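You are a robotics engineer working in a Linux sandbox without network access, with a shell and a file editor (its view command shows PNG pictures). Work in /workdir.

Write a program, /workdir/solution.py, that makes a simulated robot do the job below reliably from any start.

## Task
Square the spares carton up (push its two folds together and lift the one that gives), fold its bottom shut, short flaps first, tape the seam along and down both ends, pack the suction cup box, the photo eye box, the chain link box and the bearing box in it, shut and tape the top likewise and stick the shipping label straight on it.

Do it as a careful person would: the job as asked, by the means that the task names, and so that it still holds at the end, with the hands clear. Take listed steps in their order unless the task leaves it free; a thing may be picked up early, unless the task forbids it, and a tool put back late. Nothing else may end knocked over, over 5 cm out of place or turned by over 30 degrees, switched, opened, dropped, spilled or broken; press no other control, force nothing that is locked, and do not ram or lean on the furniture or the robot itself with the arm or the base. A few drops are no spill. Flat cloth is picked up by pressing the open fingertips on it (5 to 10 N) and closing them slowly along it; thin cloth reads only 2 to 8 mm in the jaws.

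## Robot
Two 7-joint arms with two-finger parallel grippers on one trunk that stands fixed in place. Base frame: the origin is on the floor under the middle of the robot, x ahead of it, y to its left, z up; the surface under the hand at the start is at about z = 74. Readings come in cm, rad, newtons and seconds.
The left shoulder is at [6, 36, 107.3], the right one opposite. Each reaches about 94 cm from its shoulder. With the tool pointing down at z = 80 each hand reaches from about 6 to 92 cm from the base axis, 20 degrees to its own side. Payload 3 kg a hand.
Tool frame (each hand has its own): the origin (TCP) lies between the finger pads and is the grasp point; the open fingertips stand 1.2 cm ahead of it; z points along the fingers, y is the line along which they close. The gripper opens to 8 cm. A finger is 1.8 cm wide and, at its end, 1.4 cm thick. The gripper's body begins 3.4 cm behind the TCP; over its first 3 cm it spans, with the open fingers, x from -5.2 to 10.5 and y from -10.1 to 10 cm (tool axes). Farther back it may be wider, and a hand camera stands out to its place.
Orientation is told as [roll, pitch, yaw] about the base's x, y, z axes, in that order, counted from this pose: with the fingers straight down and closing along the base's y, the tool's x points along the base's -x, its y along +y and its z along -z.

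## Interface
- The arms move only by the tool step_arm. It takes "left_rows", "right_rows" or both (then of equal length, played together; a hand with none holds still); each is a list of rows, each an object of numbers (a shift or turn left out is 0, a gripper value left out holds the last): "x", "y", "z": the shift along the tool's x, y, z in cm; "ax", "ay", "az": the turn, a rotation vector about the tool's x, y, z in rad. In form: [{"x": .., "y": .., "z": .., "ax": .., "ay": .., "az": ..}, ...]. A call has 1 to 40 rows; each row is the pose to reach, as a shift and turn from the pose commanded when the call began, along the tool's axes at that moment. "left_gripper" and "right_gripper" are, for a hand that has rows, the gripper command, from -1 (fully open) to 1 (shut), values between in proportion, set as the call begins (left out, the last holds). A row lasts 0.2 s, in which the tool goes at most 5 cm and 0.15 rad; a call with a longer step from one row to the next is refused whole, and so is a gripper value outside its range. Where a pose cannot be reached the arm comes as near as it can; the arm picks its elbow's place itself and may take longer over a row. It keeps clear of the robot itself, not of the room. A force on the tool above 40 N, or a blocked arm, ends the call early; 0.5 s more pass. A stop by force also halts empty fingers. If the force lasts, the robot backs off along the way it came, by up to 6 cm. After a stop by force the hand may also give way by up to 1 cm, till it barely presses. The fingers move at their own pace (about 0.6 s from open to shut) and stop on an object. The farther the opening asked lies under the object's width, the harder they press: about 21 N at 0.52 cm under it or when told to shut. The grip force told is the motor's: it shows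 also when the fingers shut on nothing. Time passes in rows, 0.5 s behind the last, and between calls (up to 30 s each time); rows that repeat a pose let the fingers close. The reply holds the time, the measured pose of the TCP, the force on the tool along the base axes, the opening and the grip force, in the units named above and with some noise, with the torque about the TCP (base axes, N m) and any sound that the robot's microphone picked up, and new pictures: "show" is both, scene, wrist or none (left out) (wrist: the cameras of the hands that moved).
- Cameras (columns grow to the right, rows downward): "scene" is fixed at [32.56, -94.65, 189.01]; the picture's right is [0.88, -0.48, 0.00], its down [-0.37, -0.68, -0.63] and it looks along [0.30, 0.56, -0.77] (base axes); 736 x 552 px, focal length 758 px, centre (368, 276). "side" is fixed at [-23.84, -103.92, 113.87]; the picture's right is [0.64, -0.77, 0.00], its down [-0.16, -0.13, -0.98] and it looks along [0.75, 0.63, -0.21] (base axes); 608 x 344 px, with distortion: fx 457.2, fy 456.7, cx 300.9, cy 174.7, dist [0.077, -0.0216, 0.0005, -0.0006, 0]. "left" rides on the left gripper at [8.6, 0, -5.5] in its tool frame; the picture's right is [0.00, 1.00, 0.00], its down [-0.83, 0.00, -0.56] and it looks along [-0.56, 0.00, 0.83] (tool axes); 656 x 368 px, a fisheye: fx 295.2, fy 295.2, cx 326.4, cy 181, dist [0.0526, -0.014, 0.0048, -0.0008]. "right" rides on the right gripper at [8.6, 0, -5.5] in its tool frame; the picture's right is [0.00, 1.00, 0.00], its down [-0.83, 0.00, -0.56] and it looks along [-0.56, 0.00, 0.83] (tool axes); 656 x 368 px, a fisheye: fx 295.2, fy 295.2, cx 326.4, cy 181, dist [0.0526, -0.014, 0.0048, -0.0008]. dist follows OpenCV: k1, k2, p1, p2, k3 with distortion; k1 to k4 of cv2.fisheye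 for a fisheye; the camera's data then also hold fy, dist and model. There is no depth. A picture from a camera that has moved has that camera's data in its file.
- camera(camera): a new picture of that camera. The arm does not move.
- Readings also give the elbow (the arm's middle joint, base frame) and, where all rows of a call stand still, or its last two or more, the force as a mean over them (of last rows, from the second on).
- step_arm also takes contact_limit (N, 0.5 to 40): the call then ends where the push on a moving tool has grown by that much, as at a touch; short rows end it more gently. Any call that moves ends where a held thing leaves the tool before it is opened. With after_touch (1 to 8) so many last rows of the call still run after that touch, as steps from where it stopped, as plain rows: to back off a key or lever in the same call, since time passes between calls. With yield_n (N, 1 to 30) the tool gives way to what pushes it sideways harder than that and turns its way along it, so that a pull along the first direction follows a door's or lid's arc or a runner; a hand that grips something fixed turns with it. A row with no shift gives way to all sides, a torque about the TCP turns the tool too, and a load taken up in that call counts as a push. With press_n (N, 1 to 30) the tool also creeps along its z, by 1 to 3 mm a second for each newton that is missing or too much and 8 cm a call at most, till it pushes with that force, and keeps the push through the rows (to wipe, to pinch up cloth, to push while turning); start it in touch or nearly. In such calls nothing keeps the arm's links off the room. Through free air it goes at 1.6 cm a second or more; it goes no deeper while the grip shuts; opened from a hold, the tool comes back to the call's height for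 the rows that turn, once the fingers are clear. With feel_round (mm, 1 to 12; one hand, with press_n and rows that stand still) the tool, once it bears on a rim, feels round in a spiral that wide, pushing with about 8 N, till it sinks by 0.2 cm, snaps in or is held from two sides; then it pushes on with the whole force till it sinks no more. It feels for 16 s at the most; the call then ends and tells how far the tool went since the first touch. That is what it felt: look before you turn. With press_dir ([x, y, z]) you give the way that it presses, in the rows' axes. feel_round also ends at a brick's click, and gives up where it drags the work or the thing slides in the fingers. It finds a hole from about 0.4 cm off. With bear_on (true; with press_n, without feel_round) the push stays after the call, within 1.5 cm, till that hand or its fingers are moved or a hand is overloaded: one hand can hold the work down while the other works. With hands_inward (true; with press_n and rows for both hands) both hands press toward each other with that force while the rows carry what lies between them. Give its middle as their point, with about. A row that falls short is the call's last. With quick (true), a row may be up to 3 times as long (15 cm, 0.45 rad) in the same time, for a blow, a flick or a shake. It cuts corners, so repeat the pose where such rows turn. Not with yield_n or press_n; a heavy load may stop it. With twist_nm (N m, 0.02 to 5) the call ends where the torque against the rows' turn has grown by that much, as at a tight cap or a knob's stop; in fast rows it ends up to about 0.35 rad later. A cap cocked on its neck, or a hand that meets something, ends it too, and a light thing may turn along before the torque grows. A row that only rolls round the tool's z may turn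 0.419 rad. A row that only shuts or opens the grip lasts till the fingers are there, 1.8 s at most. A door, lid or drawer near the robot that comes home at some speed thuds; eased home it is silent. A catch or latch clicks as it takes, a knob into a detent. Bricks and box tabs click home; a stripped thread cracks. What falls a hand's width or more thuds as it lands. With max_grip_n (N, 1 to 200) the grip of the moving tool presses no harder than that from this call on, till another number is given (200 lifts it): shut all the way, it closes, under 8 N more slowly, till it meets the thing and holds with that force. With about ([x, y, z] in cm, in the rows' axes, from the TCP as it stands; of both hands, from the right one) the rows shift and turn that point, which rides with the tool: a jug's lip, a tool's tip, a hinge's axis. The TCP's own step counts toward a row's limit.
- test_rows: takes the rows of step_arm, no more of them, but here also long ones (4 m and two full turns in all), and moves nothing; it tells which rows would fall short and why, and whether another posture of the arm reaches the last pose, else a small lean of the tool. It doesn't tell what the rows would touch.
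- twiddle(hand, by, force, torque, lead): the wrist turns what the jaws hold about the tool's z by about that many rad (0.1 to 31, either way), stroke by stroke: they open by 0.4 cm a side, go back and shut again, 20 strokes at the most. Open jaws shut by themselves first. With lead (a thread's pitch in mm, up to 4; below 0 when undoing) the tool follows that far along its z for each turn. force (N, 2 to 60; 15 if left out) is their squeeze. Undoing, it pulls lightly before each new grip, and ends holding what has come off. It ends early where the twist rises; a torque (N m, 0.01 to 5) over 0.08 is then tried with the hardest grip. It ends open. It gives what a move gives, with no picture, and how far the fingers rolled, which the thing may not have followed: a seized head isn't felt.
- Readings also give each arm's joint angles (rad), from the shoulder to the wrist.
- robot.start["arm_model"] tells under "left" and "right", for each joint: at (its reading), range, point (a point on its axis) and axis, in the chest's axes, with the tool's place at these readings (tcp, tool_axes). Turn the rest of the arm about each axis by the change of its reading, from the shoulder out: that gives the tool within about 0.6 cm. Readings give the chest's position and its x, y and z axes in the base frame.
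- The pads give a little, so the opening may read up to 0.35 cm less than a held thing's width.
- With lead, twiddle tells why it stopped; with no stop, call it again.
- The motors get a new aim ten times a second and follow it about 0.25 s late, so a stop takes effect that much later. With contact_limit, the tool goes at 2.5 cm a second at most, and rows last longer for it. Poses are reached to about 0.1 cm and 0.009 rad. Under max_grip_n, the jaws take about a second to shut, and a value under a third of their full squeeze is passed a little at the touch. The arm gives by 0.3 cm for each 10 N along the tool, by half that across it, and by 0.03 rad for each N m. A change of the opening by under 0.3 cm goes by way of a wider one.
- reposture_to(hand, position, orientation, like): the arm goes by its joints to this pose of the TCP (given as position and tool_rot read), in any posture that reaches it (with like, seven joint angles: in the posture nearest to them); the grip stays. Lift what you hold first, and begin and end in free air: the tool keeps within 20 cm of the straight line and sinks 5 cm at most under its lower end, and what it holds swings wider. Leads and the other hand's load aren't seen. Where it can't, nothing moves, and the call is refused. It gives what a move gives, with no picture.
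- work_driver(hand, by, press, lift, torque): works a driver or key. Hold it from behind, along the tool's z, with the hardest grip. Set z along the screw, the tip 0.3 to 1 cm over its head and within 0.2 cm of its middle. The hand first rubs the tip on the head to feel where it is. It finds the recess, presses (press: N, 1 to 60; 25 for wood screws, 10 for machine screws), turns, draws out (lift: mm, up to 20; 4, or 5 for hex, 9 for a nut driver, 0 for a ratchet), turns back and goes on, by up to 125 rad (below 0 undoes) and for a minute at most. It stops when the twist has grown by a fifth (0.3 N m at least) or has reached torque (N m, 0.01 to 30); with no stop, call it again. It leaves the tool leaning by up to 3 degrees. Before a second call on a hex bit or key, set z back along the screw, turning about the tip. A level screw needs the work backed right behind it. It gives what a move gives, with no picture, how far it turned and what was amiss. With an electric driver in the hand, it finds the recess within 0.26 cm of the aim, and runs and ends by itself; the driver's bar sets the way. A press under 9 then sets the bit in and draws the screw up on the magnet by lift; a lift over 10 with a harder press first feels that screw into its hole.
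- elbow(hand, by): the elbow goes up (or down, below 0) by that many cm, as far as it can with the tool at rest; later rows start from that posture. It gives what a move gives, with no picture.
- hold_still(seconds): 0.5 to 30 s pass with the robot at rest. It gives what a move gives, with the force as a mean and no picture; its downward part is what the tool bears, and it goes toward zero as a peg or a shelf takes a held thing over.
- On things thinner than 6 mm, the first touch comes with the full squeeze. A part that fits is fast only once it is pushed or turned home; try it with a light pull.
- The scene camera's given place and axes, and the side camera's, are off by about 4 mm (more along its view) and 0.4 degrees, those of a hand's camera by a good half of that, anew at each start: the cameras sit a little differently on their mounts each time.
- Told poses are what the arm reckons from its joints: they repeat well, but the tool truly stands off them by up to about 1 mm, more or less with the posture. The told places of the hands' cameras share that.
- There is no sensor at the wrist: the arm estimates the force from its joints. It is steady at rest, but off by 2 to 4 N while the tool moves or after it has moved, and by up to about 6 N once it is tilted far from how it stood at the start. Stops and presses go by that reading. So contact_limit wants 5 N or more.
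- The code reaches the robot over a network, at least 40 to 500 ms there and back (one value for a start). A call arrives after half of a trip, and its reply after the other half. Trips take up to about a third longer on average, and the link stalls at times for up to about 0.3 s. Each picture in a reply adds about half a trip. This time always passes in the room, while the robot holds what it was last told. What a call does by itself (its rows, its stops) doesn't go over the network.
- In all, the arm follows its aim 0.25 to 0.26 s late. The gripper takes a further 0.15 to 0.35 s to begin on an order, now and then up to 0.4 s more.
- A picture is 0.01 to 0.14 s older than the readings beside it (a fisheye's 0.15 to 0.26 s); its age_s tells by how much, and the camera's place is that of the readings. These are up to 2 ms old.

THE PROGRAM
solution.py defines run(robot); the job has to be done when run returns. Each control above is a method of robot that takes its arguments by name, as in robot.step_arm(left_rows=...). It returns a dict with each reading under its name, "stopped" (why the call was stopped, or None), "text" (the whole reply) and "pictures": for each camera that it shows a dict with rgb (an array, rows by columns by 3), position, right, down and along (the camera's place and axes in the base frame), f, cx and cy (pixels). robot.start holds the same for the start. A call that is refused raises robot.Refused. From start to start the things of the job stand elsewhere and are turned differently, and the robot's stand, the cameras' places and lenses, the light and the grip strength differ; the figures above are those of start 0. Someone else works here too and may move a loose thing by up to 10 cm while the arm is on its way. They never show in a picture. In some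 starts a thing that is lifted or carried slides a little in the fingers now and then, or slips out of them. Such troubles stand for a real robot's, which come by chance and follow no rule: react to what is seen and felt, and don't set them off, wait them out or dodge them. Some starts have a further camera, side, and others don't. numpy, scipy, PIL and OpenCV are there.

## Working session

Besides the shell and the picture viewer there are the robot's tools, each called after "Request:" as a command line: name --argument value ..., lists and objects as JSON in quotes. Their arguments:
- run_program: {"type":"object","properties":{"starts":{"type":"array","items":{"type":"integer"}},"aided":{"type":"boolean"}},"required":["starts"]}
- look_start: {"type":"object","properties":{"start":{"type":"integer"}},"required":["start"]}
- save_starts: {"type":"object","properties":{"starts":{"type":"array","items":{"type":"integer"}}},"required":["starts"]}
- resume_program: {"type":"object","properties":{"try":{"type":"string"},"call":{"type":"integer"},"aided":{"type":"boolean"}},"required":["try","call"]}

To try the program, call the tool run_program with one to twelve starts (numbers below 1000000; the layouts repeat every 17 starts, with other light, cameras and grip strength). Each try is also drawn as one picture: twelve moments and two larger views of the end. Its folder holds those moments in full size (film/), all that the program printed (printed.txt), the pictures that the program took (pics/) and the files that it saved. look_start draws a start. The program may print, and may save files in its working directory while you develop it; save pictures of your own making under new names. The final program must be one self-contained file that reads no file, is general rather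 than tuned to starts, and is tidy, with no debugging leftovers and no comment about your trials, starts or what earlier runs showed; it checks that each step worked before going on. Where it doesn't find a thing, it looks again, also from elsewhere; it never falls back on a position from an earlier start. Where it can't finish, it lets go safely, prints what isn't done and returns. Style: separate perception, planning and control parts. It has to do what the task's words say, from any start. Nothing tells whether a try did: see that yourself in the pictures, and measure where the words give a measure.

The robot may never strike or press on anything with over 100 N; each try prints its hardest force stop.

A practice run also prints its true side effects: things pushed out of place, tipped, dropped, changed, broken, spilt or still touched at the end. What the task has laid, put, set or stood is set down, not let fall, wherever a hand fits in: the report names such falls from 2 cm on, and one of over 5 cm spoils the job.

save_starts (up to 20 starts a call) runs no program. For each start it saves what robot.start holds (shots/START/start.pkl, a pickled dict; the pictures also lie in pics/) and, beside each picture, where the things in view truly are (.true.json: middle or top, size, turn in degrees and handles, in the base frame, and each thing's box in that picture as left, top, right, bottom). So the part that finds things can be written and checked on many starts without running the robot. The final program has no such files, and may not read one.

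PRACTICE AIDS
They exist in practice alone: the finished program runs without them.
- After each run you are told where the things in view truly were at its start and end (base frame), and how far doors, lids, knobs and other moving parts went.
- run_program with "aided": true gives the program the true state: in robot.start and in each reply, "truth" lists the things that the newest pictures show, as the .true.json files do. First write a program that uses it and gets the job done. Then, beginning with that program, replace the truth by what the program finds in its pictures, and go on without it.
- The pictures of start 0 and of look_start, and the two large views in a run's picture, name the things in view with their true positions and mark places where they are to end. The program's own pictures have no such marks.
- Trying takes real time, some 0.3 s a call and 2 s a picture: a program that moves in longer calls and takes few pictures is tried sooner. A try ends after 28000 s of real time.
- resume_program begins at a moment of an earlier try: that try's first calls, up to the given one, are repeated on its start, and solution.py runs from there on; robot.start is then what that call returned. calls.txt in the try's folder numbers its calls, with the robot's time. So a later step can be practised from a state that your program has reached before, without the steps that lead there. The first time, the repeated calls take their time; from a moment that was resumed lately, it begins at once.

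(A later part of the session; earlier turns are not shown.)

```bash
cd /workdir; cat src/5b_finding.py src/8_control.py
```

```text
# ============================================== perception: finding the things

SLIGHTLY = (0.5, 0.5, 3.0)      # spreads of a shift and a turn


def likely_places(pictures, points, paint, radius, count):
    """Middles of the patches of a paint, of about that radius, among a grid of points."""
    votes, weights = 0.0, 0.1
    for picture in pictures:
        tint, framed = picture.read(picture.tint(paint), points)
        weight = framed * (45 / norm(points - picture.pose.p).clip(min=45)) ** 2
        votes, weights = votes + weight * tint, weights + weight
    patches = np.subtract(*(cv2.GaussianBlur(votes / weights, (0, 0), size * radius, borderType=cv2.BORDER_CONSTANT) for size in (1.4, 3)))
    peaks = (patches == cv2.dilate(patches, np.ones((9, 9)))) & (patches > max(0.012, 0.15 * patches.max()))
    return points[peaks][np.argsort(-patches[peaks])[:count]]


def nearest_views(pictures, thing, around, count=3):
    points = thing.outline().mean(1)
    return sorted(pictures, key=lambda picture: -picture.shows(points, around).sum() / picture.pose.distance(thing.pose))[:count]


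def best_fit(pictures, guesses, span, turn, around=(), pivot=None, least=(0.2, 0.3)):
    """The best of some guesses at a rigid thing, fitted; None unless its edges and its paint agree at least so well."""
    def fitted(guess):
        views = nearest_views(pictures, guess, around)
        return searched(views, searched(views, guess, span, turn, 0.8, around, pivot), 0.6, 8, 0.3, around, pivot)

    found = max(map(fitted, guesses), key=lambda found: agreement(pictures, found, around), default=None)
    if found is None:
        return None
    found = refined(pictures, partial(found.slid, pivot or at(*found.pose.p)), SLIGHTLY, around)
    return found if np.greater(agreement(pictures, found, around)[1:], least).all() else None


def ways_to_lie(spare, x, y, ground):
    sizes = [spare.size[first:] + spare.size[:first] for first in range(3)]
    return [Box(at(x, y, ground + size[2] / 2), size, spare.paint) for size in sizes]


def find_box(pictures, world, spare):
    places = likely_places(pictures, world.bench.grid(0.7 * spare.size[2]), spare.paint, 3.0, 4)
    guesses = [box for x, y, _ in places for box in ways_to_lie(spare, x, y, BENCH_Z)]
    return best_fit(pictures, guesses, 3.2, 90, world.solids(without=[world.boxes.get(spare)]))


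def find_gun(pictures, world):
    around, guesses = world.solids(without=[world.gun]), []
    for place, side in itertools.product(likely_places(pictures, world.bench.grid(Gun.HEIGHT), TAPE, 5.0, 3), (0, 180)):
        gun = Gun(at(*place, rx(side)) @ at(*-Gun.ROLL))
        guesses.append(searched(nearest_views(pictures, gun, around), gun, 4.5, 180, 1.5, around, at(*place)))
    return best_fit(pictures, guesses, 1.6, 10, around, least=(0.14, 0.25))


def find_feeder(pictures, world):
    places = likely_places(pictures, world.bench.grid(Feeder.HEIGHT), WHITE, 4.0, 4)
    return best_fit(pictures, [Feeder(at(*place)) for place in places], 3.2, 70, world.solids(without=[world.feeder]))


def find_label(pictures, place):
    return best_fit(pictures, [Label(place)], 4.8, 40)


def find_held(pictures, thing, tool):
    """A thing between the fingers, where it may have slid and turned."""
    return best_fit(pictures, [thing], 2.4, 25, pivot=tool @ at(axes=rx(90)))


def reshaped(pictures, carton, around=()):
    """The carton with its walls and flaps at the angles that the pictures show."""
    def best(options):
        return max(options, key=lambda option: agreement(pictures, option, around, 0.4).total + 2 * (option is options[0]))

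    def vary(x, y, yaw, skew, *flaps):
        return replace(carton.moved(x, y, yaw), flaps=tuple(np.add(carton.flaps, flaps))).with_skew(carton.skew + skew)

    if carton.flaps == SHUT:
        return refined(pictures, replace(carton, skew=90.0).moved, SLIGHTLY, around)
    for which in () if carton.lies else (BACK_FLAP, FRONT_FLAP, LEFT_FLAP, RIGHT_FLAP):
        carton = best([carton] + [carton.with_flap(which, angle) for angle in range(-95, 96, 5)])
    return refined(pictures, vary, SLIGHTLY + (3,) * 5, around)


def find_carton(pictures, world, guesses):
    """The carton in about one of the guessed shapes, near where it was guessed or, failing that, farther off."""
    around = world.solids(without=[world.carton])

    def fitted(guess, span, turn):
        views = nearest_views(pictures, guess, around)
        return reshaped(views, searched(views, searched(views, guess, span, turn, 1.2, around), 1.2, 6, 0.4, around), around)

    for span, turn, enough in ((2.4, 10, 0.3), (13, 50, 0.22)):
        found = max((fitted(guess, span, turn) for guess in guesses), key=lambda found: agreement(pictures, found, around))
        if agreement(pictures, found, around).edges > enough:
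            return found
    return None


def track_carton(pictures, carton, around=()):
    """The carton's exact place, if it still stands about where it did."""
    near, far = (refined(pictures, searched(pictures, guess, 1.5, 5, 0.5, around).moved, SLIGHTLY, around)
                 for guess in (carton, searched(pictures, carton, 11, 20, 1.2, around)))
    here, there = agreement(pictures, near, around), agreement(pictures, far, around)
    return near if here.edges > 0.23 and (here.total > there.total or near.pose.distance(far.pose) < 0.5) else None


def find_packed(pictures, carton, spare):
    """A box in the open carton, told in the carton's frame."""
    walls, floor = carton.solids(), carton.pose.p[2] + FLOOR
    x, y = np.mgrid[-HALF_WIDTH:HALF_WIDTH:0.5, -HALF_LENGTH:HALF_LENGTH:0.5]
    places = likely_places(pictures, carton.pose.to_base(np.dstack([x, y, 0 * x])), spare.paint, 3.0, 2)
    guesses = [box for x, y, _ in places for ground in (floor, floor + 3.1) for box in ways_to_lie(spare, x, y, ground)]
    box = best_fit(pictures, guesses, 3.2, 90, walls)
    if box is None:
        return None
    box = refined(pictures, box.moved, SLIGHTLY + (0.5,), walls)
    return replace(box, pose=carton.pose.inverse() @ box.pose)


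def tape_cover(pictures, carton):
    """For the seam and both its ends, the share that is seen to differ from the card on either side."""
    def covered(picture, lines):
        layers = np.log(cv2.GaussianBlur(picture.rgb, (0, 0), 1.2) + 8.0).transpose(2, 0, 1)
        card, tape = 100 * picture.read(layers, lines[..., None, :], np.arange(3))[0].reshape(2, 2, -1, 3)
        seen = picture.shows(lines.reshape(-1, 3), carton.solids()).reshape(4, -1).all(0)
        return seen & (norm(card[:, None] - tape).min((0, 1)) > 0.2)

    parts = zip(*(carton.tape_lines(aside) for aside in (-5.0, 5.0, -0.8, 0.8)))
    return [np.any([covered(picture, np.array(lines)) for picture in pictures], 0).mean() for lines in parts]


def is_taped(pictures, carton):
    return carton.flaps == SHUT and np.greater(tape_cover(pictures, carton), (0.7, 0.87, 0.7)).all()


def find_flat_carton(pictures, bench):
    guesses = [Carton.lying(x, y, 0) for x, y, _ in likely_places(pictures, bench.grid(1.0), CARD, 10.0, 3)]
    guesses = [searched(nearest_views(pictures, guess, ()), guess, 7.5, 60, 1.5) for guess in guesses]
    return best_fit(pictures, guesses, 1.6, 6, least=(0.2, -1))


def find_bench(pictures):
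    def edge(start, end, direction, places):
        line = pieces_of(np.linspace((*start, BENCH_Z), (*end, BENCH_Z), 60)) + places[0] * np.array(direction)
        shifts = np.outer(places - places[0], direction)
        return places[np.argmax(sum(seen.nearness(0.3, shifts).sum(1) for seen in sightings(pictures, line, ())))]

    return Bench(edge((0, -70), (0, 20), (1, 0, 0), np.arange(48, 64, 0.25)), edge((60, 0), (105, 0), (0, 1, 0), np.arange(15, 60, 0.25)))


def find_world(pictures):
    world = World(find_bench(pictures))
    world.carton = find_flat_carton(pictures, world.bench)
    world.feeder = find_feeder(pictures, world)
    world.gun = find_gun(pictures, world)
    for spare in SPARES:
        world.boxes[spare] = find_box(pictures, world, spare)
    return world if len(world.things()) == 3 + len(SPARES) else None


def calibrated(pictures, world):
    """How the cameras sit on their mounts, and the world, such that pictures from all sides agree."""
    def changed(change):
        mountings = {hand: Pose(part[:3], Rotation.from_rotvec(part[3:], degrees=True).as_matrix())
                     for hand, part in zip(HANDS, change[:12].reshape(2, 6))}
        carton, gun, feeder, *boxes = (thing.moved(*part) for thing, part in zip(world.things(), change[12:].reshape(-1, 3)))
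        return mountings, World(world.bench, carton, gun, feeder, dict(zip(SPARES, boxes)))

    def scene(change):
        mountings, things = changed(change)
        return [picture.remounted(mountings[picture.hand]) for picture in pictures], things

    return changed(best_change(scene, (0.15, 0.15, 0.25, 0.15, 0.15, 0.15) * 2 + SLIGHTLY * len(world.things()), reaches=(3, 2, 1.5, 1.2, 1.2)))


# ===================================================================== control

class Arms:
    """Moves the arms, and keeps track of the poses that they were last told."""

    ROW_TIME, ROW_TURN, MOST_ROWS = 0.2, 7.0, 40
    GIVE = np.array([0.015, 0.015, 0.03])   # cm for each newton, along the tool's axes

    def __init__(self, robot):
        self.robot = robot
        self.readings = robot.hold_still(seconds=0.5)
        self.aims = {hand: self.pose(hand) for hand in HANDS}
        self.mountings = {hand: at() for hand in HANDS}     # of the cameras, from their told places
        self.loads = dict.fromkeys(HANDS)                   # balls in the tool's frame
        self.ways_back = []                                 # strokes that undo the last ones

    def pose(self, hand):
        turn = Rotation.from_euler("xyz", self.readings[f"{hand}_tool_rot"]).as_matrix()
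        return Pose(np.array(self.readings[f"{hand}_position"], float), turn @ hanging(180))

    def joints(self, hand):
        return np.array(self.readings[f"{hand}_joint angles"])

    def gap(self, hand):
        return self.readings[f"{hand}_finger_gap"]

    def force(self, hand):
        return np.array(self.readings.get(f"{hand}_mean force", self.readings[f"{hand}_force"]))

    def carried(self, hand):
        balls = hand_balls(self.gap(hand))
        return balls if self.loads[hand] is None else np.vstack([balls, self.loads[hand]])

    def balls(self, hand):
        return arm_balls(hand, self.joints(hand), self.carried(hand))

    def pictures(self, hands):
        self.readings = self.robot.hold_still(seconds=0.5)
        bare = {hand: arm_balls(hand, self.joints(hand), hand_balls(self.gap(hand))) for hand in HANDS}
        return [Picture(self.robot.camera(camera=hand)["pictures"][hand], hand, self.mountings[hand], self.gap(hand), bare[OTHER[hand]])
                for hand in hands]

    def rows_of(self, step):
        """For each hand the poses of a stroke's rows, after the pose where it begins."""
        paths = {hand: [self.aims[hand]] for hand in step.waypoints[0].poses()}
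        for waypoint in step.waypoints:
            legs = {hand: (paths[hand][-1], goal) for hand, goal in waypoint.poses().items()}
            rows = max(max(start.distance(goal) / (step.speed * self.ROW_TIME), start.angle(goal) / self.ROW_TURN)
                       for start, goal in legs.values())
            for hand, (start, goal) in legs.items():
                paths[hand] += [start.toward(goal, share) for share in shares(rows)]
        return {hand: path + path[-1:] * round(step.dwell / self.ROW_TIME) for hand, path in paths.items()}

    def play(self, step):
        """Plays a stroke; raises Trouble where it is cut short."""
        paths = self.rows_of(step)
        gap_before = min(WIDE_OPEN, max(map(self.gap, paths)))
        for first in range(1, max(map(len, paths.values())), self.MOST_ROWS):
            if stopped := self.send({hand: path[first:first + self.MOST_ROWS] for hand, path in paths.items()}, step):
                break
        self.remember(step, paths, gap_before)
        self.check(stopped)
        for hand, path in paths.items():
            if step.holds is not None and not max(step.holds - 0.5, step.holds / 2) <= self.gap(hand) <= step.holds + 0.4:
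                self.emptied(hand)
                raise Trouble(f"the {hand} hand does not hold what it should")
            if step.press is not None and self.pose(hand).distance(path[-1]) > 1.8:
                raise Trouble(f"the {hand} hand did not meet what it was to press on")

    def check(self, stopped):
        for hand in HANDS:
            if f"({hand} hand): the held thing left" in str(stopped):
                self.emptied(hand)
        if stopped:
            raise Trouble(stopped)

    def emptied(self, hand):
        self.loads[hand], self.ways_back = None, []

    def remember(self, step, paths, gap_before):
        """Keeps the way back from as far as a stroke got; there is none past a press or a release."""
        if step.gap or step.press is not None:
            for hand in paths:
                self.emptied(hand)
            return
        rows = [Waypoint(**dict(zip(paths, poses))) for poses in zip(*paths.values())]
        misses = [sum(self.pose(hand).distance(pose) + self.pose(hand).angle(pose) / 5 for hand, pose in row.poses().items()) for row in rows]
        opening = {} if step.gap is None else {"gap": gap_before, "dwell": 0.6}
        self.ways_back.append(stroke(*rows[max(np.argmin(misses) - 1, 0)::-1], speed=min(step.speed, 5), **opening))

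    def retrace(self):
        """Undoes the last strokes, so that what was picked up is set down where it was."""
        try:
            for step in self.ways_back[::-1]:
                self.play(step)
        finally:
            self.ways_back = []

    def send(self, paths, step):
        """Gives the reason why the rows were cut short, if they were."""
        orders = {} if step.limit is None else {"contact_limit": step.limit}
        for hand, path in paths.items():
            aim = self.aims[hand]
            pressed = np.zeros(3) if step.press is None else unit(step.press) @ aim.R
            rows = [np.r_[pose.p - pressed * (pose.p @ pressed), Rotation.from_matrix(pose.R).as_rotvec()]
                    for pose in (aim.inverse() @ pose for pose in path)]
            orders[f"{hand}_rows"] = [dict(zip(("x", "y", "z", "ax", "ay", "az"), row.tolist())) for row in rows]
            if step.gap is not None:
                orders[f"{hand}_gripper"] = float(1 - 2 * step.gap / WIDE_OPEN)
            if step.press is not None:
                orders.update(press_n=float(norm(step.press)), press_dir=pressed.tolist())
        self.readings = self.robot.step_arm(**orders)
        stopped = self.readings["stopped"] or next((key for key in self.readings if "out of reach" in key), None)
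        for hand, path in paths.items():
            self.aims[hand] = self.likely_aim(hand, path[-1]) if stopped or step.press is not None else path[-1]
        return stopped

    def likely_aim(self, hand, asked):
        """After a stop or a press, the robot aims where it stands but for what it gives under the push."""
        pose = self.pose(hand)
        return Pose(pose.to_base(-self.GIVE * (self.force(hand) @ pose.R)), asked.R if pose.angle(asked) < 1.5 else pose.R)

    def feel(self, waypoints, direction, push):
        """Goes through the right hand's waypoints till it is pushed that hard; gives the number of the last one."""
        for number, waypoint in enumerate(waypoints):
            self.play(stroke(waypoint, speed=3, dwell=0.4))
            if number < 2:
                free = self.force(RIGHT)
            elif (self.force(RIGHT) - free) @ direction >= push:
                return number
        raise Trouble("nothing is felt where the carton should be")

    def travel(self, hand, pose, posture, obstacles):
        """Takes an arm by its joints to a pose; tells whether it found a way."""
        if self.aims[hand].distance(pose) < 3 and np.abs(self.joints(hand) - posture).max() < 0.35:
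            self.play(stroke(Waypoint(**{hand: pose})))
            return True
        if distance_between(arm_balls(hand, posture, self.carried(hand)), self.balls(OTHER[hand])) < 1:
            return False
        for refusals in range(3):
            ways = joint_ways(hand, self.joints(hand), posture, self.carried(hand), obstacles, self.balls(OTHER[hand]))
            way = next(itertools.islice(ways, refusals, None), None)
            if way is None:
                return False
            stops = [mix(first, second, share) for first, second in zip(way, way[1:])
                     for share in shares(np.abs(second - first).max() / 0.9)]
            try:
                for joints in stops[:-1]:
                    self.reposture(hand, forward(hand, joints)[0], joints)
                self.reposture(hand, pose, posture)
                return True
            except self.robot.Refused:
                continue
        return False

    def reposture(self, hand, pose, joints):
        turn = Rotation.from_matrix(pose.R @ hanging(180)).as_euler("xyz")
        self.readings = self.robot.reposture_to(hand=hand, position=pose.p.tolist(), orientation=turn.tolist(),
                                                like=joints.tolist())
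        self.aims[hand] = self.likely_aim(hand, pose) if self.readings["stopped"] else pose
        if any(hand in step.waypoints[0].poses() for step in self.ways_back):
            self.ways_back = []
        self.check(self.readings["stopped"])

    def lower_elbow(self, hand, by):
        self.readings, self.ways_back = self.robot.elbow(hand=hand, by=-by), []
```

```bash
cd /workdir; cat src/6_routines.py
```

```text
# ================================================== planning: how the hands move

class Waypoint(NamedTuple):
    left: Pose = None
    right: Pose = None
    load: object = None         # the thing that the hands move, as it then stands

    def poses(self):
        return {hand: pose for hand, pose in zip(HANDS, self) if pose is not None}


class Stroke(NamedTuple):
    """A routine is a list of strokes. Its first one is in free air, with the work in view."""
    waypoints: tuple
    speed: float = 12.0         # cm/s
    gap: float = None           # of the fingers, set as the stroke begins
    dwell: float = 0.0          # seconds of rest at its end
    limit: float = None         # push that tells of an unplanned touch
    holds: float = None         # thickness that has to be between the fingers afterwards
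    press: np.ndarray = None    # force that takes the place of the waypoints' position along it


def stroke(*waypoints, **how):
    return Stroke(waypoints, **how)


def pinch(waypoint, thickness=None):
    return stroke(waypoint, gap=0.0, dwell=0.8, holds=thickness)


TOUCH = 12.0
END_OF = {LEFT: LEFT_FLAP, RIGHT: RIGHT_FLAP}
MID_TIP, CAMERA_TIP, BACK_TIP = (np.array([x, 0, TIP]) for x in (0, TIP_SIDE, -TIP_SIDE))


def touching(frame, point, axes, fingertip):
    """The tool with these axes and a point of its fingertips at a point, both told in a frame."""
    return frame @ at(*point, axes) @ at(*-fingertip)


def pushing(carton, which, angle, lever, axes, fingertip=MID_TIP, aside=0.0, onto_face=1.0):
    """The tool with a fingertip on the outer face of a flap; its axes are told in the wall's frame."""
    axes = ry(angle) @ axes
    stand_off = BOARD + onto_face * np.abs(axes[0, :2]) @ (TIP_SIDE, FINGER / 2)
    return touching(carton.flap(which, angle), (stand_off, aside, lever), axes, fingertip)


def gliding(carton, spot, count=8):
    """The carton on its way to a spot, just over the bench."""
    return [carton.toward(spot, share).moved(up=0.7) for share in np.linspace(0, 1, count)]


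def dragging(carton, spot, turn_by=1.0):
    """Slides the flat carton under the fingertips; it has turned at that share of the way."""
    def on_top(flat, up=0.0):
        height = flat.wall(BACK_FLAP).p[2] + BOARD + TIP + up
        return Waypoint(right=at(*flat.pose.p[:2], height, hanging(flat.pose.yaw - 90)), load=flat)

    def between(step):
        turned = carton.pose.toward(spot.pose, min(1.0, step / steps / turn_by))
        return replace(spot, pose=Pose(mix(carton.pose.p, spot.pose.p, step / steps), turned.R) @ at(y=sway * (step % 2)))

    steps = 14
    sway = max(0, 0.9 * carton.pose.angle(spot.pose) - carton.pose.distance(spot.pose)) / steps     # it turns only while it slides
    return [stroke(on_top(carton, 16), gap=WIDE_OPEN),
            stroke(on_top(carton, 1)),
            stroke(on_top(between(0)), press=-12 * UP, dwell=1.6),
            stroke(*(on_top(between(step + 1)) for step in range(steps)), speed=3.5, press=-12 * UP),
            stroke(on_top(spot, 14))]


def opening(carton):
    """Pushes the folds of the flat carton together and lifts the right one."""
    ground = at(*carton.wall(FRONT_FLAP).p[:2], BENCH_Z, rz(carton.pose.yaw))

    def left(y, z, tilt=6.0):
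        return touching(ground, (0, y, z), hanging(90, -tilt), BACK_TIP)

    def right(y, z):
        return touching(ground, (0, y, z), hanging(-90), BACK_TIP)

    def under_fold(skew, slack, below):
        return right(-10.8 - 2 * HALF_WIDTH * cos(skew) - slack, 2 * HALF_WIDTH * sin(skew) - below)

    def raising(share):
        return Waypoint(left(11.5, 0.3 + 1.5 * share, 6 + 22 * min(1, 1.2 * share)),
                        under_fold(mix(26, 82, share), min(0.3, 1.5 * share), 0.35 + 1.8 * share))

    inward = ground.R[:, 1]
    return [stroke(Waypoint(left(12.3, 16), right(-27.2, 16)), gap=2.8),
            stroke(Waypoint(left(12.3, 2), right(-27.2, 2))),
            stroke(Waypoint(left(12.3, 0.3), right(-27.2, 0.25)), limit=TOUCH),
            stroke(Waypoint(left(11.5, 0.3), right(-26.5, 0.25)), speed=4),
            stroke(Waypoint(right=right(-25.4, 0.25)), press=10 * inward, dwell=1.6),
            stroke(Waypoint(right=right(-25.0, 0.25)), press=26 * inward, dwell=0.8),
            stroke(Waypoint(right=right(-25.0, 2.75)), press=26 * inward, speed=1.0),
            stroke(Waypoint(right=right(-24.3, 6.25)), press=10 * inward, speed=1.25),
            stroke(*(raising(share) for share in shares(24)), dwell=1.0),
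            stroke(*(Waypoint(right=under_fold(mix(82, 36, share), 0.3 + share, 2.15 - share)) for share in shares(12))),
            stroke(Waypoint(left(15, 20, 10), right(-28.5, 20)))]


def standing_up(carton, spot):
    """Takes the opened carton by its upper near flap and sets it on its far flaps."""
    def by_flap(tube, pitch, back=0.0, up=0.0):
        tool = tube.flap(BACK_FLAP, 0) @ at(0, -6, 6.2 + back, ry(pitch) @ hanging(90, 35))
        return Waypoint(right=tool.raised(up), load=tube)

    def rising(share):
        tube, tilt = carton.toward(spot, share), 90 * share
        lowest = (HALF_WIDTH * sin(tube.skew) + 2 * BOARD) * cos(tilt) + (LONG_CREASE + FLAP) * sin(tilt)
        return by_flap(tube.moved(up=BENCH_Z + lowest + 1.0 - tube.pose.p[2]), max(0.0, 20 - tilt))

    return [stroke(by_flap(carton, 38, back=3, up=14), gap=3.2),
            stroke(by_flap(carton, 20, back=4)),
            stroke(by_flap(carton, 20), limit=TOUCH),
            pinch(by_flap(carton, 20), 2 * BOARD),
            stroke(*(rising(share) for share in shares(18)), holds=2 * BOARD),
            stroke(by_flap(spot, 0), speed=2),
            stroke(by_flap(spot, 0), gap=1.2, dwell=0.4),
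            stroke(by_flap(spot, 0, up=4), speed=6)]


def by_short_flaps(carton, up=0.0, splay=None):
    def tool(which):
        angle = carton.flaps[which] if splay is None else -splay
        return (carton.flap(which, angle) @ at(0, 0, 6, ry(max(0, angle + 5)) @ hanging(-90))).raised(up)

    return Waypoint(tool(LEFT_FLAP), tool(RIGHT_FLAP), carton)


def carrying_by_flaps(carton, spot, overbend=None, splay=5.0):
    """Takes the open carton to a spot; walls that are bent over on the way spring back to square."""
    def carried(start, end, count):
        return (by_short_flaps(tube, splay=5) for tube in gliding(start, end, count))

    if overbend is None:
        way = [stroke(*carried(carton, spot, 14))]
    else:
        bent = replace(spot.moved(yaw=(90 - overbend) / 3), skew=overbend)
        way = [stroke(*carried(carton, bent, 24), dwell=2.0), stroke(*carried(bent, spot, 9))]
    return [stroke(by_short_flaps(carton, 11), gap=np.interp(carton.skew, (25, 60), (2.0, 4.0))),
            stroke(by_short_flaps(carton, 3.2)),
            stroke(by_short_flaps(carton), limit=TOUCH),
            pinch(by_short_flaps(carton), 2 * BOARD),
            *way,
            stroke(by_short_flaps(spot, splay=5), speed=2, holds=2 * BOARD),
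            stroke(by_short_flaps(spot, splay=splay), by_short_flaps(spot, splay=5), speed=2),
            stroke(by_short_flaps(spot, splay=5), gap=3.2, dwell=0.4),
            stroke(by_short_flaps(spot, 5, splay=5), speed=8)]


def by_ends(carton, slack, tilt=16.0, height=3.0):
    """Both hands with their fingertips at the end walls."""
    fingertip = np.array([TIP_SIDE * np.clip((tilt - 90) / 4, -1, 1), 0, TIP])
    point = (BOARD + slack, 0, height - TIP_SIDE - fingertip[0])
    return Waypoint(*(touching(carton.wall(END_OF[hand]), point, hanging(0, -tilt), fingertip) for hand in HANDS), carton)


SQUEEZED = -0.32


def carrying_by_ends(carton, spot):
    return [stroke(by_ends(carton, 1.5, 6, 17), gap=WIDE_OPEN),
            stroke(by_ends(carton, 1.5), limit=TOUCH),
            stroke(by_ends(carton, SQUEEZED), speed=2),
            stroke(*(by_ends(tube, SQUEEZED) for tube in gliding(carton, spot, 14))),
            stroke(by_ends(spot, SQUEEZED), by_ends(spot, 2), speed=2.5),
            stroke(by_ends(spot, 3, height=16))]


def turning_over(carton, spot):
    """Rolls the carton between both hands about its long axis."""
    axis = at(0, 0, 1.0)
    aloft = Pose(np.array([spot.pose.p[0] - 4, spot.pose.p[1] + 1, BENCH_Z + 22]), spot.pose.R)
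    rolled, landed = aloft @ at(axes=ry(180)), spot.pose @ at(axes=ry(180)) @ axis

    def held(pose, tilt, slack=SQUEEZED):
        return by_ends(replace(carton, pose=pose @ axis.inverse()), slack, tilt, axis.p[2] + TIP_SIDE)

    start = carton.pose @ axis
    return [stroke(by_ends(carton, 2, 30, 16), gap=WIDE_OPEN),
            stroke(held(start, 40, 1.5), limit=TOUCH),
            stroke(held(start, 40), speed=2),
            stroke(*(held(start.toward(aloft, share), mix(40, 75, share)) for share in shares(12))),
            stroke(*(held(aloft @ at(axes=ry(180 * share)), mix(75, 110, share)) for share in shares(30))),
            stroke(held(rolled.toward(landed, 0.5), 110), held(landed.raised(1), 110), speed=8),
            stroke(held(landed.raised(0.05), 110), speed=1.5),
            stroke(held(landed, 110, 3), speed=3.5),
            stroke(held(landed.raised(22), 110, 6)._replace(load=None))]


def flaring(carton):
    """Bends the front flap outward, so that the hand's camera finds room over it."""
    def steadying(up=0.0):
        return (carton.flap(BACK_FLAP) @ at(0, 0, 4.7, hanging(90))).raised(up)

    def bending(angle, up=0.0):
        axes = ry(-angle) @ hanging(0, -np.interp(angle, (30, 110), (30, 8)))
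        return touching(carton.flap(FRONT_FLAP, -angle), (-BOARD, 0, 6), axes, CAMERA_TIP).raised(up)

    def swing(start, end):
        return (Waypoint(right=bending(mix(start, end, share))) for share in shares(abs(end - start) / 6))

    return [stroke(Waypoint(steadying(12), bending(40, 16))),
            stroke(Waypoint(left=steadying(4.5)), gap=4.0),
            stroke(Waypoint(left=steadying()), limit=TOUCH),
            pinch(Waypoint(left=steadying()), 2 * BOARD),
            stroke(Waypoint(right=bending(-12, 5)), Waypoint(right=bending(-12)), gap=WIDE_OPEN, speed=8),
            stroke(*swing(-12, 128), dwell=2.5),
            stroke(*swing(128, 60), Waypoint(right=bending(60, 18))),
            stroke(Waypoint(left=steadying()), gap=3.0, dwell=0.4),
            stroke(Waypoint(left=steadying(8)))]


def folding_short_flaps(carton):
    """Both at once and well past flat, each by the inner finger of a hand that straddles its wall."""
    def both(angle, up=0.0):
        share = np.clip((angle + 15) / 143, 0, 1)
        axes = ry(5 * (1 - share ** 2)) @ hanging(-90)
        inner_tip = MID_TIP + (0, (WIDE_OPEN + FINGER) / 2, 0)
        return Waypoint(*(pushing(carton, END_OF[hand], angle, mix(5.5, 3.3, share), axes, inner_tip, aside=-3.2).raised(up)
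                          for hand in HANDS))

    first = min(0, carton.flaps[LEFT_FLAP], carton.flaps[RIGHT_FLAP]) - 15
    return [stroke(both(first, 12), gap=WIDE_OPEN),
            stroke(both(first, 3)),
            stroke(both(first), limit=TOUCH),
            stroke(*(both(mix(first, 128, share)) for share in shares(24)), dwell=1.6),
            stroke(both(128, 14))]


def folding_long_flaps(carton):
    """The right hand keeps the short flaps down till the back flap lies on them."""
    def on_edge(which, angle, sink=0.4, up=0.0):
        onto_face = np.interp(angle, (35, 80), (0, 1))
        axes = hanging(0, -np.interp(angle, (0, 50), (12, 30)))
        return pushing(carton, which, angle, FLAP - sink - 0.9 * onto_face, axes, aside=4, onto_face=onto_face) @ at(z=-up)

    def on_face(angle, lever=5.8, up=0.0):
        return pushing(carton, FRONT_FLAP, angle, lever, hanging(0, -np.interp(angle, (-80, 0), (50, 25)))).raised(up)

    def on_short_flaps(up):
        return touching(carton.pose, (-4.7, 0, SHORT_CREASE + BOARD + up), hanging(180), MID_TIP)

    def edge_fold(hand, which, last):
        first = carton.flaps[which] - 1
        return [stroke(Waypoint(**{hand: on_edge(which, first, 0, 0.8)}), gap=2.0),
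                stroke(Waypoint(**{hand: on_edge(which, first)}), speed=1),
                stroke(*(Waypoint(**{hand: on_edge(which, mix(first, last, share))}) for share in shares(24)))]

    if carton.flaps[FRONT_FLAP] > -20:
        front = edge_fold(RIGHT, FRONT_FLAP, 91)
    else:
        below = carton.flaps[FRONT_FLAP] - 21
        front = [stroke(Waypoint(right=on_face(below, 10.5, 10)), Waypoint(right=on_face(below, 10.5))),
                 stroke(Waypoint(right=on_face(below)), speed=5),
                 stroke(*(Waypoint(right=on_face(mix(below, 95, share))) for share in shares(32)))]
    return [stroke(Waypoint(on_edge(BACK_FLAP, carton.flaps[BACK_FLAP], 0, 10), on_short_flaps(17)), gap=WIDE_OPEN),
            stroke(Waypoint(right=on_short_flaps(6))),
            stroke(Waypoint(right=on_short_flaps(-0.3)), speed=5),
            *edge_fold(LEFT, BACK_FLAP, 92),
            stroke(Waypoint(right=on_short_flaps(10)), speed=8),
            *front,
            stroke(front[-1].waypoints[-1], dwell=6.0),
            stroke(Waypoint(on_edge(BACK_FLAP, 20, 0, 4), on_edge(FRONT_FLAP, 20, 0, 4)), speed=7)]


def on_seam(carton, along, lean, up, across=0.0):
    return Waypoint(left=touching(carton.pose, (across, along, LID + up), hanging(90, -lean), CAMERA_TIP))


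def holding_shut(carton):
    """The left hand presses both long flaps down, after bringing the one that stands higher inward."""
    back, front = carton.flaps[BACK_FLAP], carton.flaps[FRONT_FLAP]
    higher = min(back, front, 50)
    across = np.sign(front - back) * np.interp(higher, (35, 50), (2.5, 0))
    edge = FLAP * cos(higher)
    return [stroke(on_seam(carton, 5, 25, 16, across), gap=WIDE_OPEN),
            stroke(on_seam(carton, 5, 25, edge + 1, across)),
            stroke(on_seam(carton, 5, 25, edge - 0.5, across), on_seam(carton, 5, 25, 4.3), on_seam(carton, 5, 25, -0.8), speed=3)]


GUN_GRIP = at(-7.2, -1.7, 0, hanging(180, -37))     # the tool in the gun's frame
GUN_SAG = at(axes=ry(-4))                           # while it is carried flat
GUN_UPRIGHT = np.array([[0, 0, -1.0], [0, -1, 0], [-1, 0, 0]])


def gun_way(gun, held):
    """From the gun's place on the bench up into free air."""
    places = [gun.pose @ at(-back, 0, up) for back, up in ((0, 2.5), (0, 7), (9, 22))]
    return [Waypoint(right=place @ held @ GUN_SAG, load=Gun(place)) for place in places]


def over_gun(gun):
    return Waypoint(right=gun.pose @ at(-3, 0, 17) @ GUN_GRIP)


def taking_gun(gun):
    tool = gun.pose @ GUN_GRIP
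    return [stroke(over_gun(gun), gap=5.2),
            stroke(Waypoint(right=tool.raised(5))),
            stroke(Waypoint(right=tool), limit=TOUCH),
            pinch(Waypoint(right=tool), Gun.GRIP_WIDTH),
            stroke(*gun_way(gun, GUN_GRIP), speed=10, holds=Gun.GRIP_WIDTH)]


def returning_gun(gun, held):
    way, tool = gun_way(gun, held)[::-1], gun.pose @ held
    return [stroke(way[0], holds=Gun.GRIP_WIDTH),
            stroke(*way[1:], speed=10),
            stroke(Waypoint(right=tool), speed=2),
            stroke(Waypoint(right=tool), gap=6.0, dwell=0.6),
            stroke(Waypoint(right=tool.raised(5)), over_gun(gun))]


def relaying_gun(gun, place, facing, follow, laps):
    """Draws the gun up by its butt till it hangs between the fingers, and trails it down at a place, hub up.

    facing is 1 with the camera toward the gun's head, else -1; the hand follows the butt's arc by that share,
    and turns by so many laps more than it has to.
    """
    length = Gun.ROLLER[0] + Gun.ROLLER_RADIUS - Gun.BUTT[0]

    def arc(lying, azimuth, facing, follow):
        butt, ahead = lying.pose.to_base(Gun.BUTT), lying.pose.R[:, 0]
        return [Pose(butt + follow * length * (1 - cos(angle)) * ahead + (length * sin(angle) + Gun.HEIGHT * (cos(angle) - 1)) * UP,
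                     hanging(azimuth, facing * angle * 3 / 8)) for angle in range(0, 81, 5)]

    def through(*poses, **how):
        return stroke(*(Waypoint(right=pose) for pose in poses), **how)

    azimuth, last_facing = gun.pose.heading + 90 * (1 - facing), facing if gun.hub_up else -facing
    turn = wrapped(place.pose.heading + 90 * (1 - last_facing) - azimuth) + 360 * laps
    up, down = arc(gun, azimuth, facing, follow), arc(place, azimuth + turn, last_facing, 1.15)[::-1]
    aloft = [Pose(mix(up[-1].p, down[0].p, share) + 2.5 * UP, hanging(azimuth + turn * share, 30 * mix(facing, last_facing, share)))
             for share in np.linspace(0, 1, 17)]
    return [through(up[0].raised(17), gap=5.2),
            through(up[0].raised(5)),
            through(up[0], limit=TOUCH),
            pinch(Waypoint(right=up[0]), Gun.GRIP_WIDTH),
            through(*up, speed=7, holds=Gun.GRIP_WIDTH),
            through(*aloft, speed=8, holds=Gun.GRIP_WIDTH),
            through(*down, speed=6),
            through(down[-1], gap=5.2, dwell=0.6),
            through(down[-1].raised(17))]


def roller_at(carton, held, along, up, pitch):
    """The gun's roller over the seam, its handle pitched toward the way it goes."""
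    gun = carton.pose @ at(0, along, LID + up, rx(-pitch) @ GUN_UPRIGHT) @ at(*-Gun.ROLLER)
    return Waypoint(right=gun @ held, load=Gun(gun))


def by_label(hand, label, back, up, pitch):
    """The fingers above and below the near end of a label that lies at this pose."""
    axes = ry(pitch - 90) @ hanging(-90 if hand == LEFT else 90)
    return Waypoint(**{hand: label @ at(-back, 0, up, axes)})


def taking_label(hand, label):
    def tool(back, up, pitch):
        return by_label(hand, label.pose, back, up, pitch)

    return [stroke(tool(18, 11, 33), gap=2.0),
            stroke(tool(9, 1.2, 33)),
            stroke(tool(5.4, 0.5, 33), tool(5.1, 1.15, 27), speed=2),
            pinch(tool(5.1, 1.15, 27)),
            stroke(tool(6.1, 2.65, 27), tool(10.1, 5.15, 27), speed=2.5),
            stroke(tool(15, 16, 27), speed=6)]


def label_place(carton, hand=RIGHT):
    return carton.pose @ at(3.4, 0, LID, rz(-90 if hand == LEFT else 90))


def laying_label(hand, carton):
    def tool(back, up, pitch):
        return by_label(hand, label_place(carton, hand), back, up, pitch)

    return [stroke(tool(5, 13, 35)),
            stroke(tool(4.4, 8, 40), speed=5),
            stroke(tool(4.4, 5, 45), tool(4.4, 2.3, 47), speed=2.5),
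            stroke(tool(4.6, 2.6, 47), gap=1.2, dwell=0.6),
            stroke(tool(9, 2.8, 47), speed=1.5),
            stroke(tool(12, 12, 47), speed=8)]


def dabbing_label(place):
    """Presses the label on, from its middle outward."""
    def tool(along, up=0.0):
        return Waypoint(right=touching(place, (along, 0, up), hanging(180, -8), CAMERA_TIP))

    routine = [stroke(tool(0, 14), gap=3.0)]
    for along in (0.0, -3.8, 3.8):
        routine += [stroke(tool(along, 2), tool(along, 0.3), speed=6),
                    stroke(tool(along), press=-9 * UP, dwell=1.4),
                    stroke(tool(along, 2))]
    return routine + [stroke(tool(0, 14))]


class Grasp(NamedTuple):
    hand: str
    tool: Pose          # in the box's frame
    width: float
    gap: float

    def on(self, box, up=0.0, held=True):
        load = replace(box, pose=box.pose.raised(up))
        return Waypoint(load=load if held else None, **{self.hand: load.pose @ self.tool})


def taking_box(box, grasp):
    return [stroke(Waypoint(**{grasp.hand: box.pose @ grasp.tool @ at(z=-12)}), gap=grasp.gap),
            stroke(grasp.on(box, 3, held=False)),
            stroke(grasp.on(box, held=False), limit=TOUCH),
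            pinch(grasp.on(box), grasp.width),
            stroke(grasp.on(box, 1.5), speed=5, holds=grasp.width)]


def setting_box(box, grasp, descent, height):
    """Carries a box that was just taken, its underside at that height, and lowers it through some places."""
    def aloft(share):
        pose = drawn_in(grasp.hand, box.pose, nearer).toward(descent[0].pose, share)
        return grasp.on(replace(box, pose=pose), height + box.size[2] / 2 - pose.p[2])

    place, lift = descent[-1], height - BENCH_Z
    nearer = np.clip(box.pose.p[0] - 66, 0, max(0, 1.5 * (lift - 10)))
    return [stroke(grasp.on(box, min(lift, 9)), *(aloft(share) for share in np.linspace(0, 1, 7)), speed=14, holds=grasp.width),
            stroke(grasp.on(descent[0], min(lift, 11.5))),
            stroke(*(grasp.on(lower) for lower in descent), limit=TOUCH),
            stroke(grasp.on(place, held=False), gap=min(WIDE_OPEN, grasp.width + 1.4), dwell=0.6),
            stroke(grasp.on(place, 3, held=False), speed=6),
            stroke(aloft(1.0)._replace(load=None))]


def sliding_box(hand, axes, box, place):
    """Draws a box over the bench under the shut fingertips."""
    trailing = -0.6 * unit(place.pose.p - box.pose.p)
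    lowest = MID_TIP + np.r_[np.clip(-5 * axes[2, :2], -1, 1) * (TIP_SIDE, FINGER), 0]

    def on_top(where, up=0.0, back=0.0):
        tool = touching(at(*where.pose.p + trailing), (0, 0, box.size[2] / 2 + up), axes, lowest)
        return Waypoint(**{hand: tool @ at(z=-back)})

    return [stroke(on_top(box, back=11), gap=3.0),
            stroke(on_top(box, 3), on_top(box, 0.6), gap=0.0, speed=8),
            stroke(on_top(box), press=-7 * UP, dwell=1.4),
            stroke(on_top(place), press=-7 * UP, speed=3),
            stroke(on_top(place, 3), on_top(place, back=11))]
```

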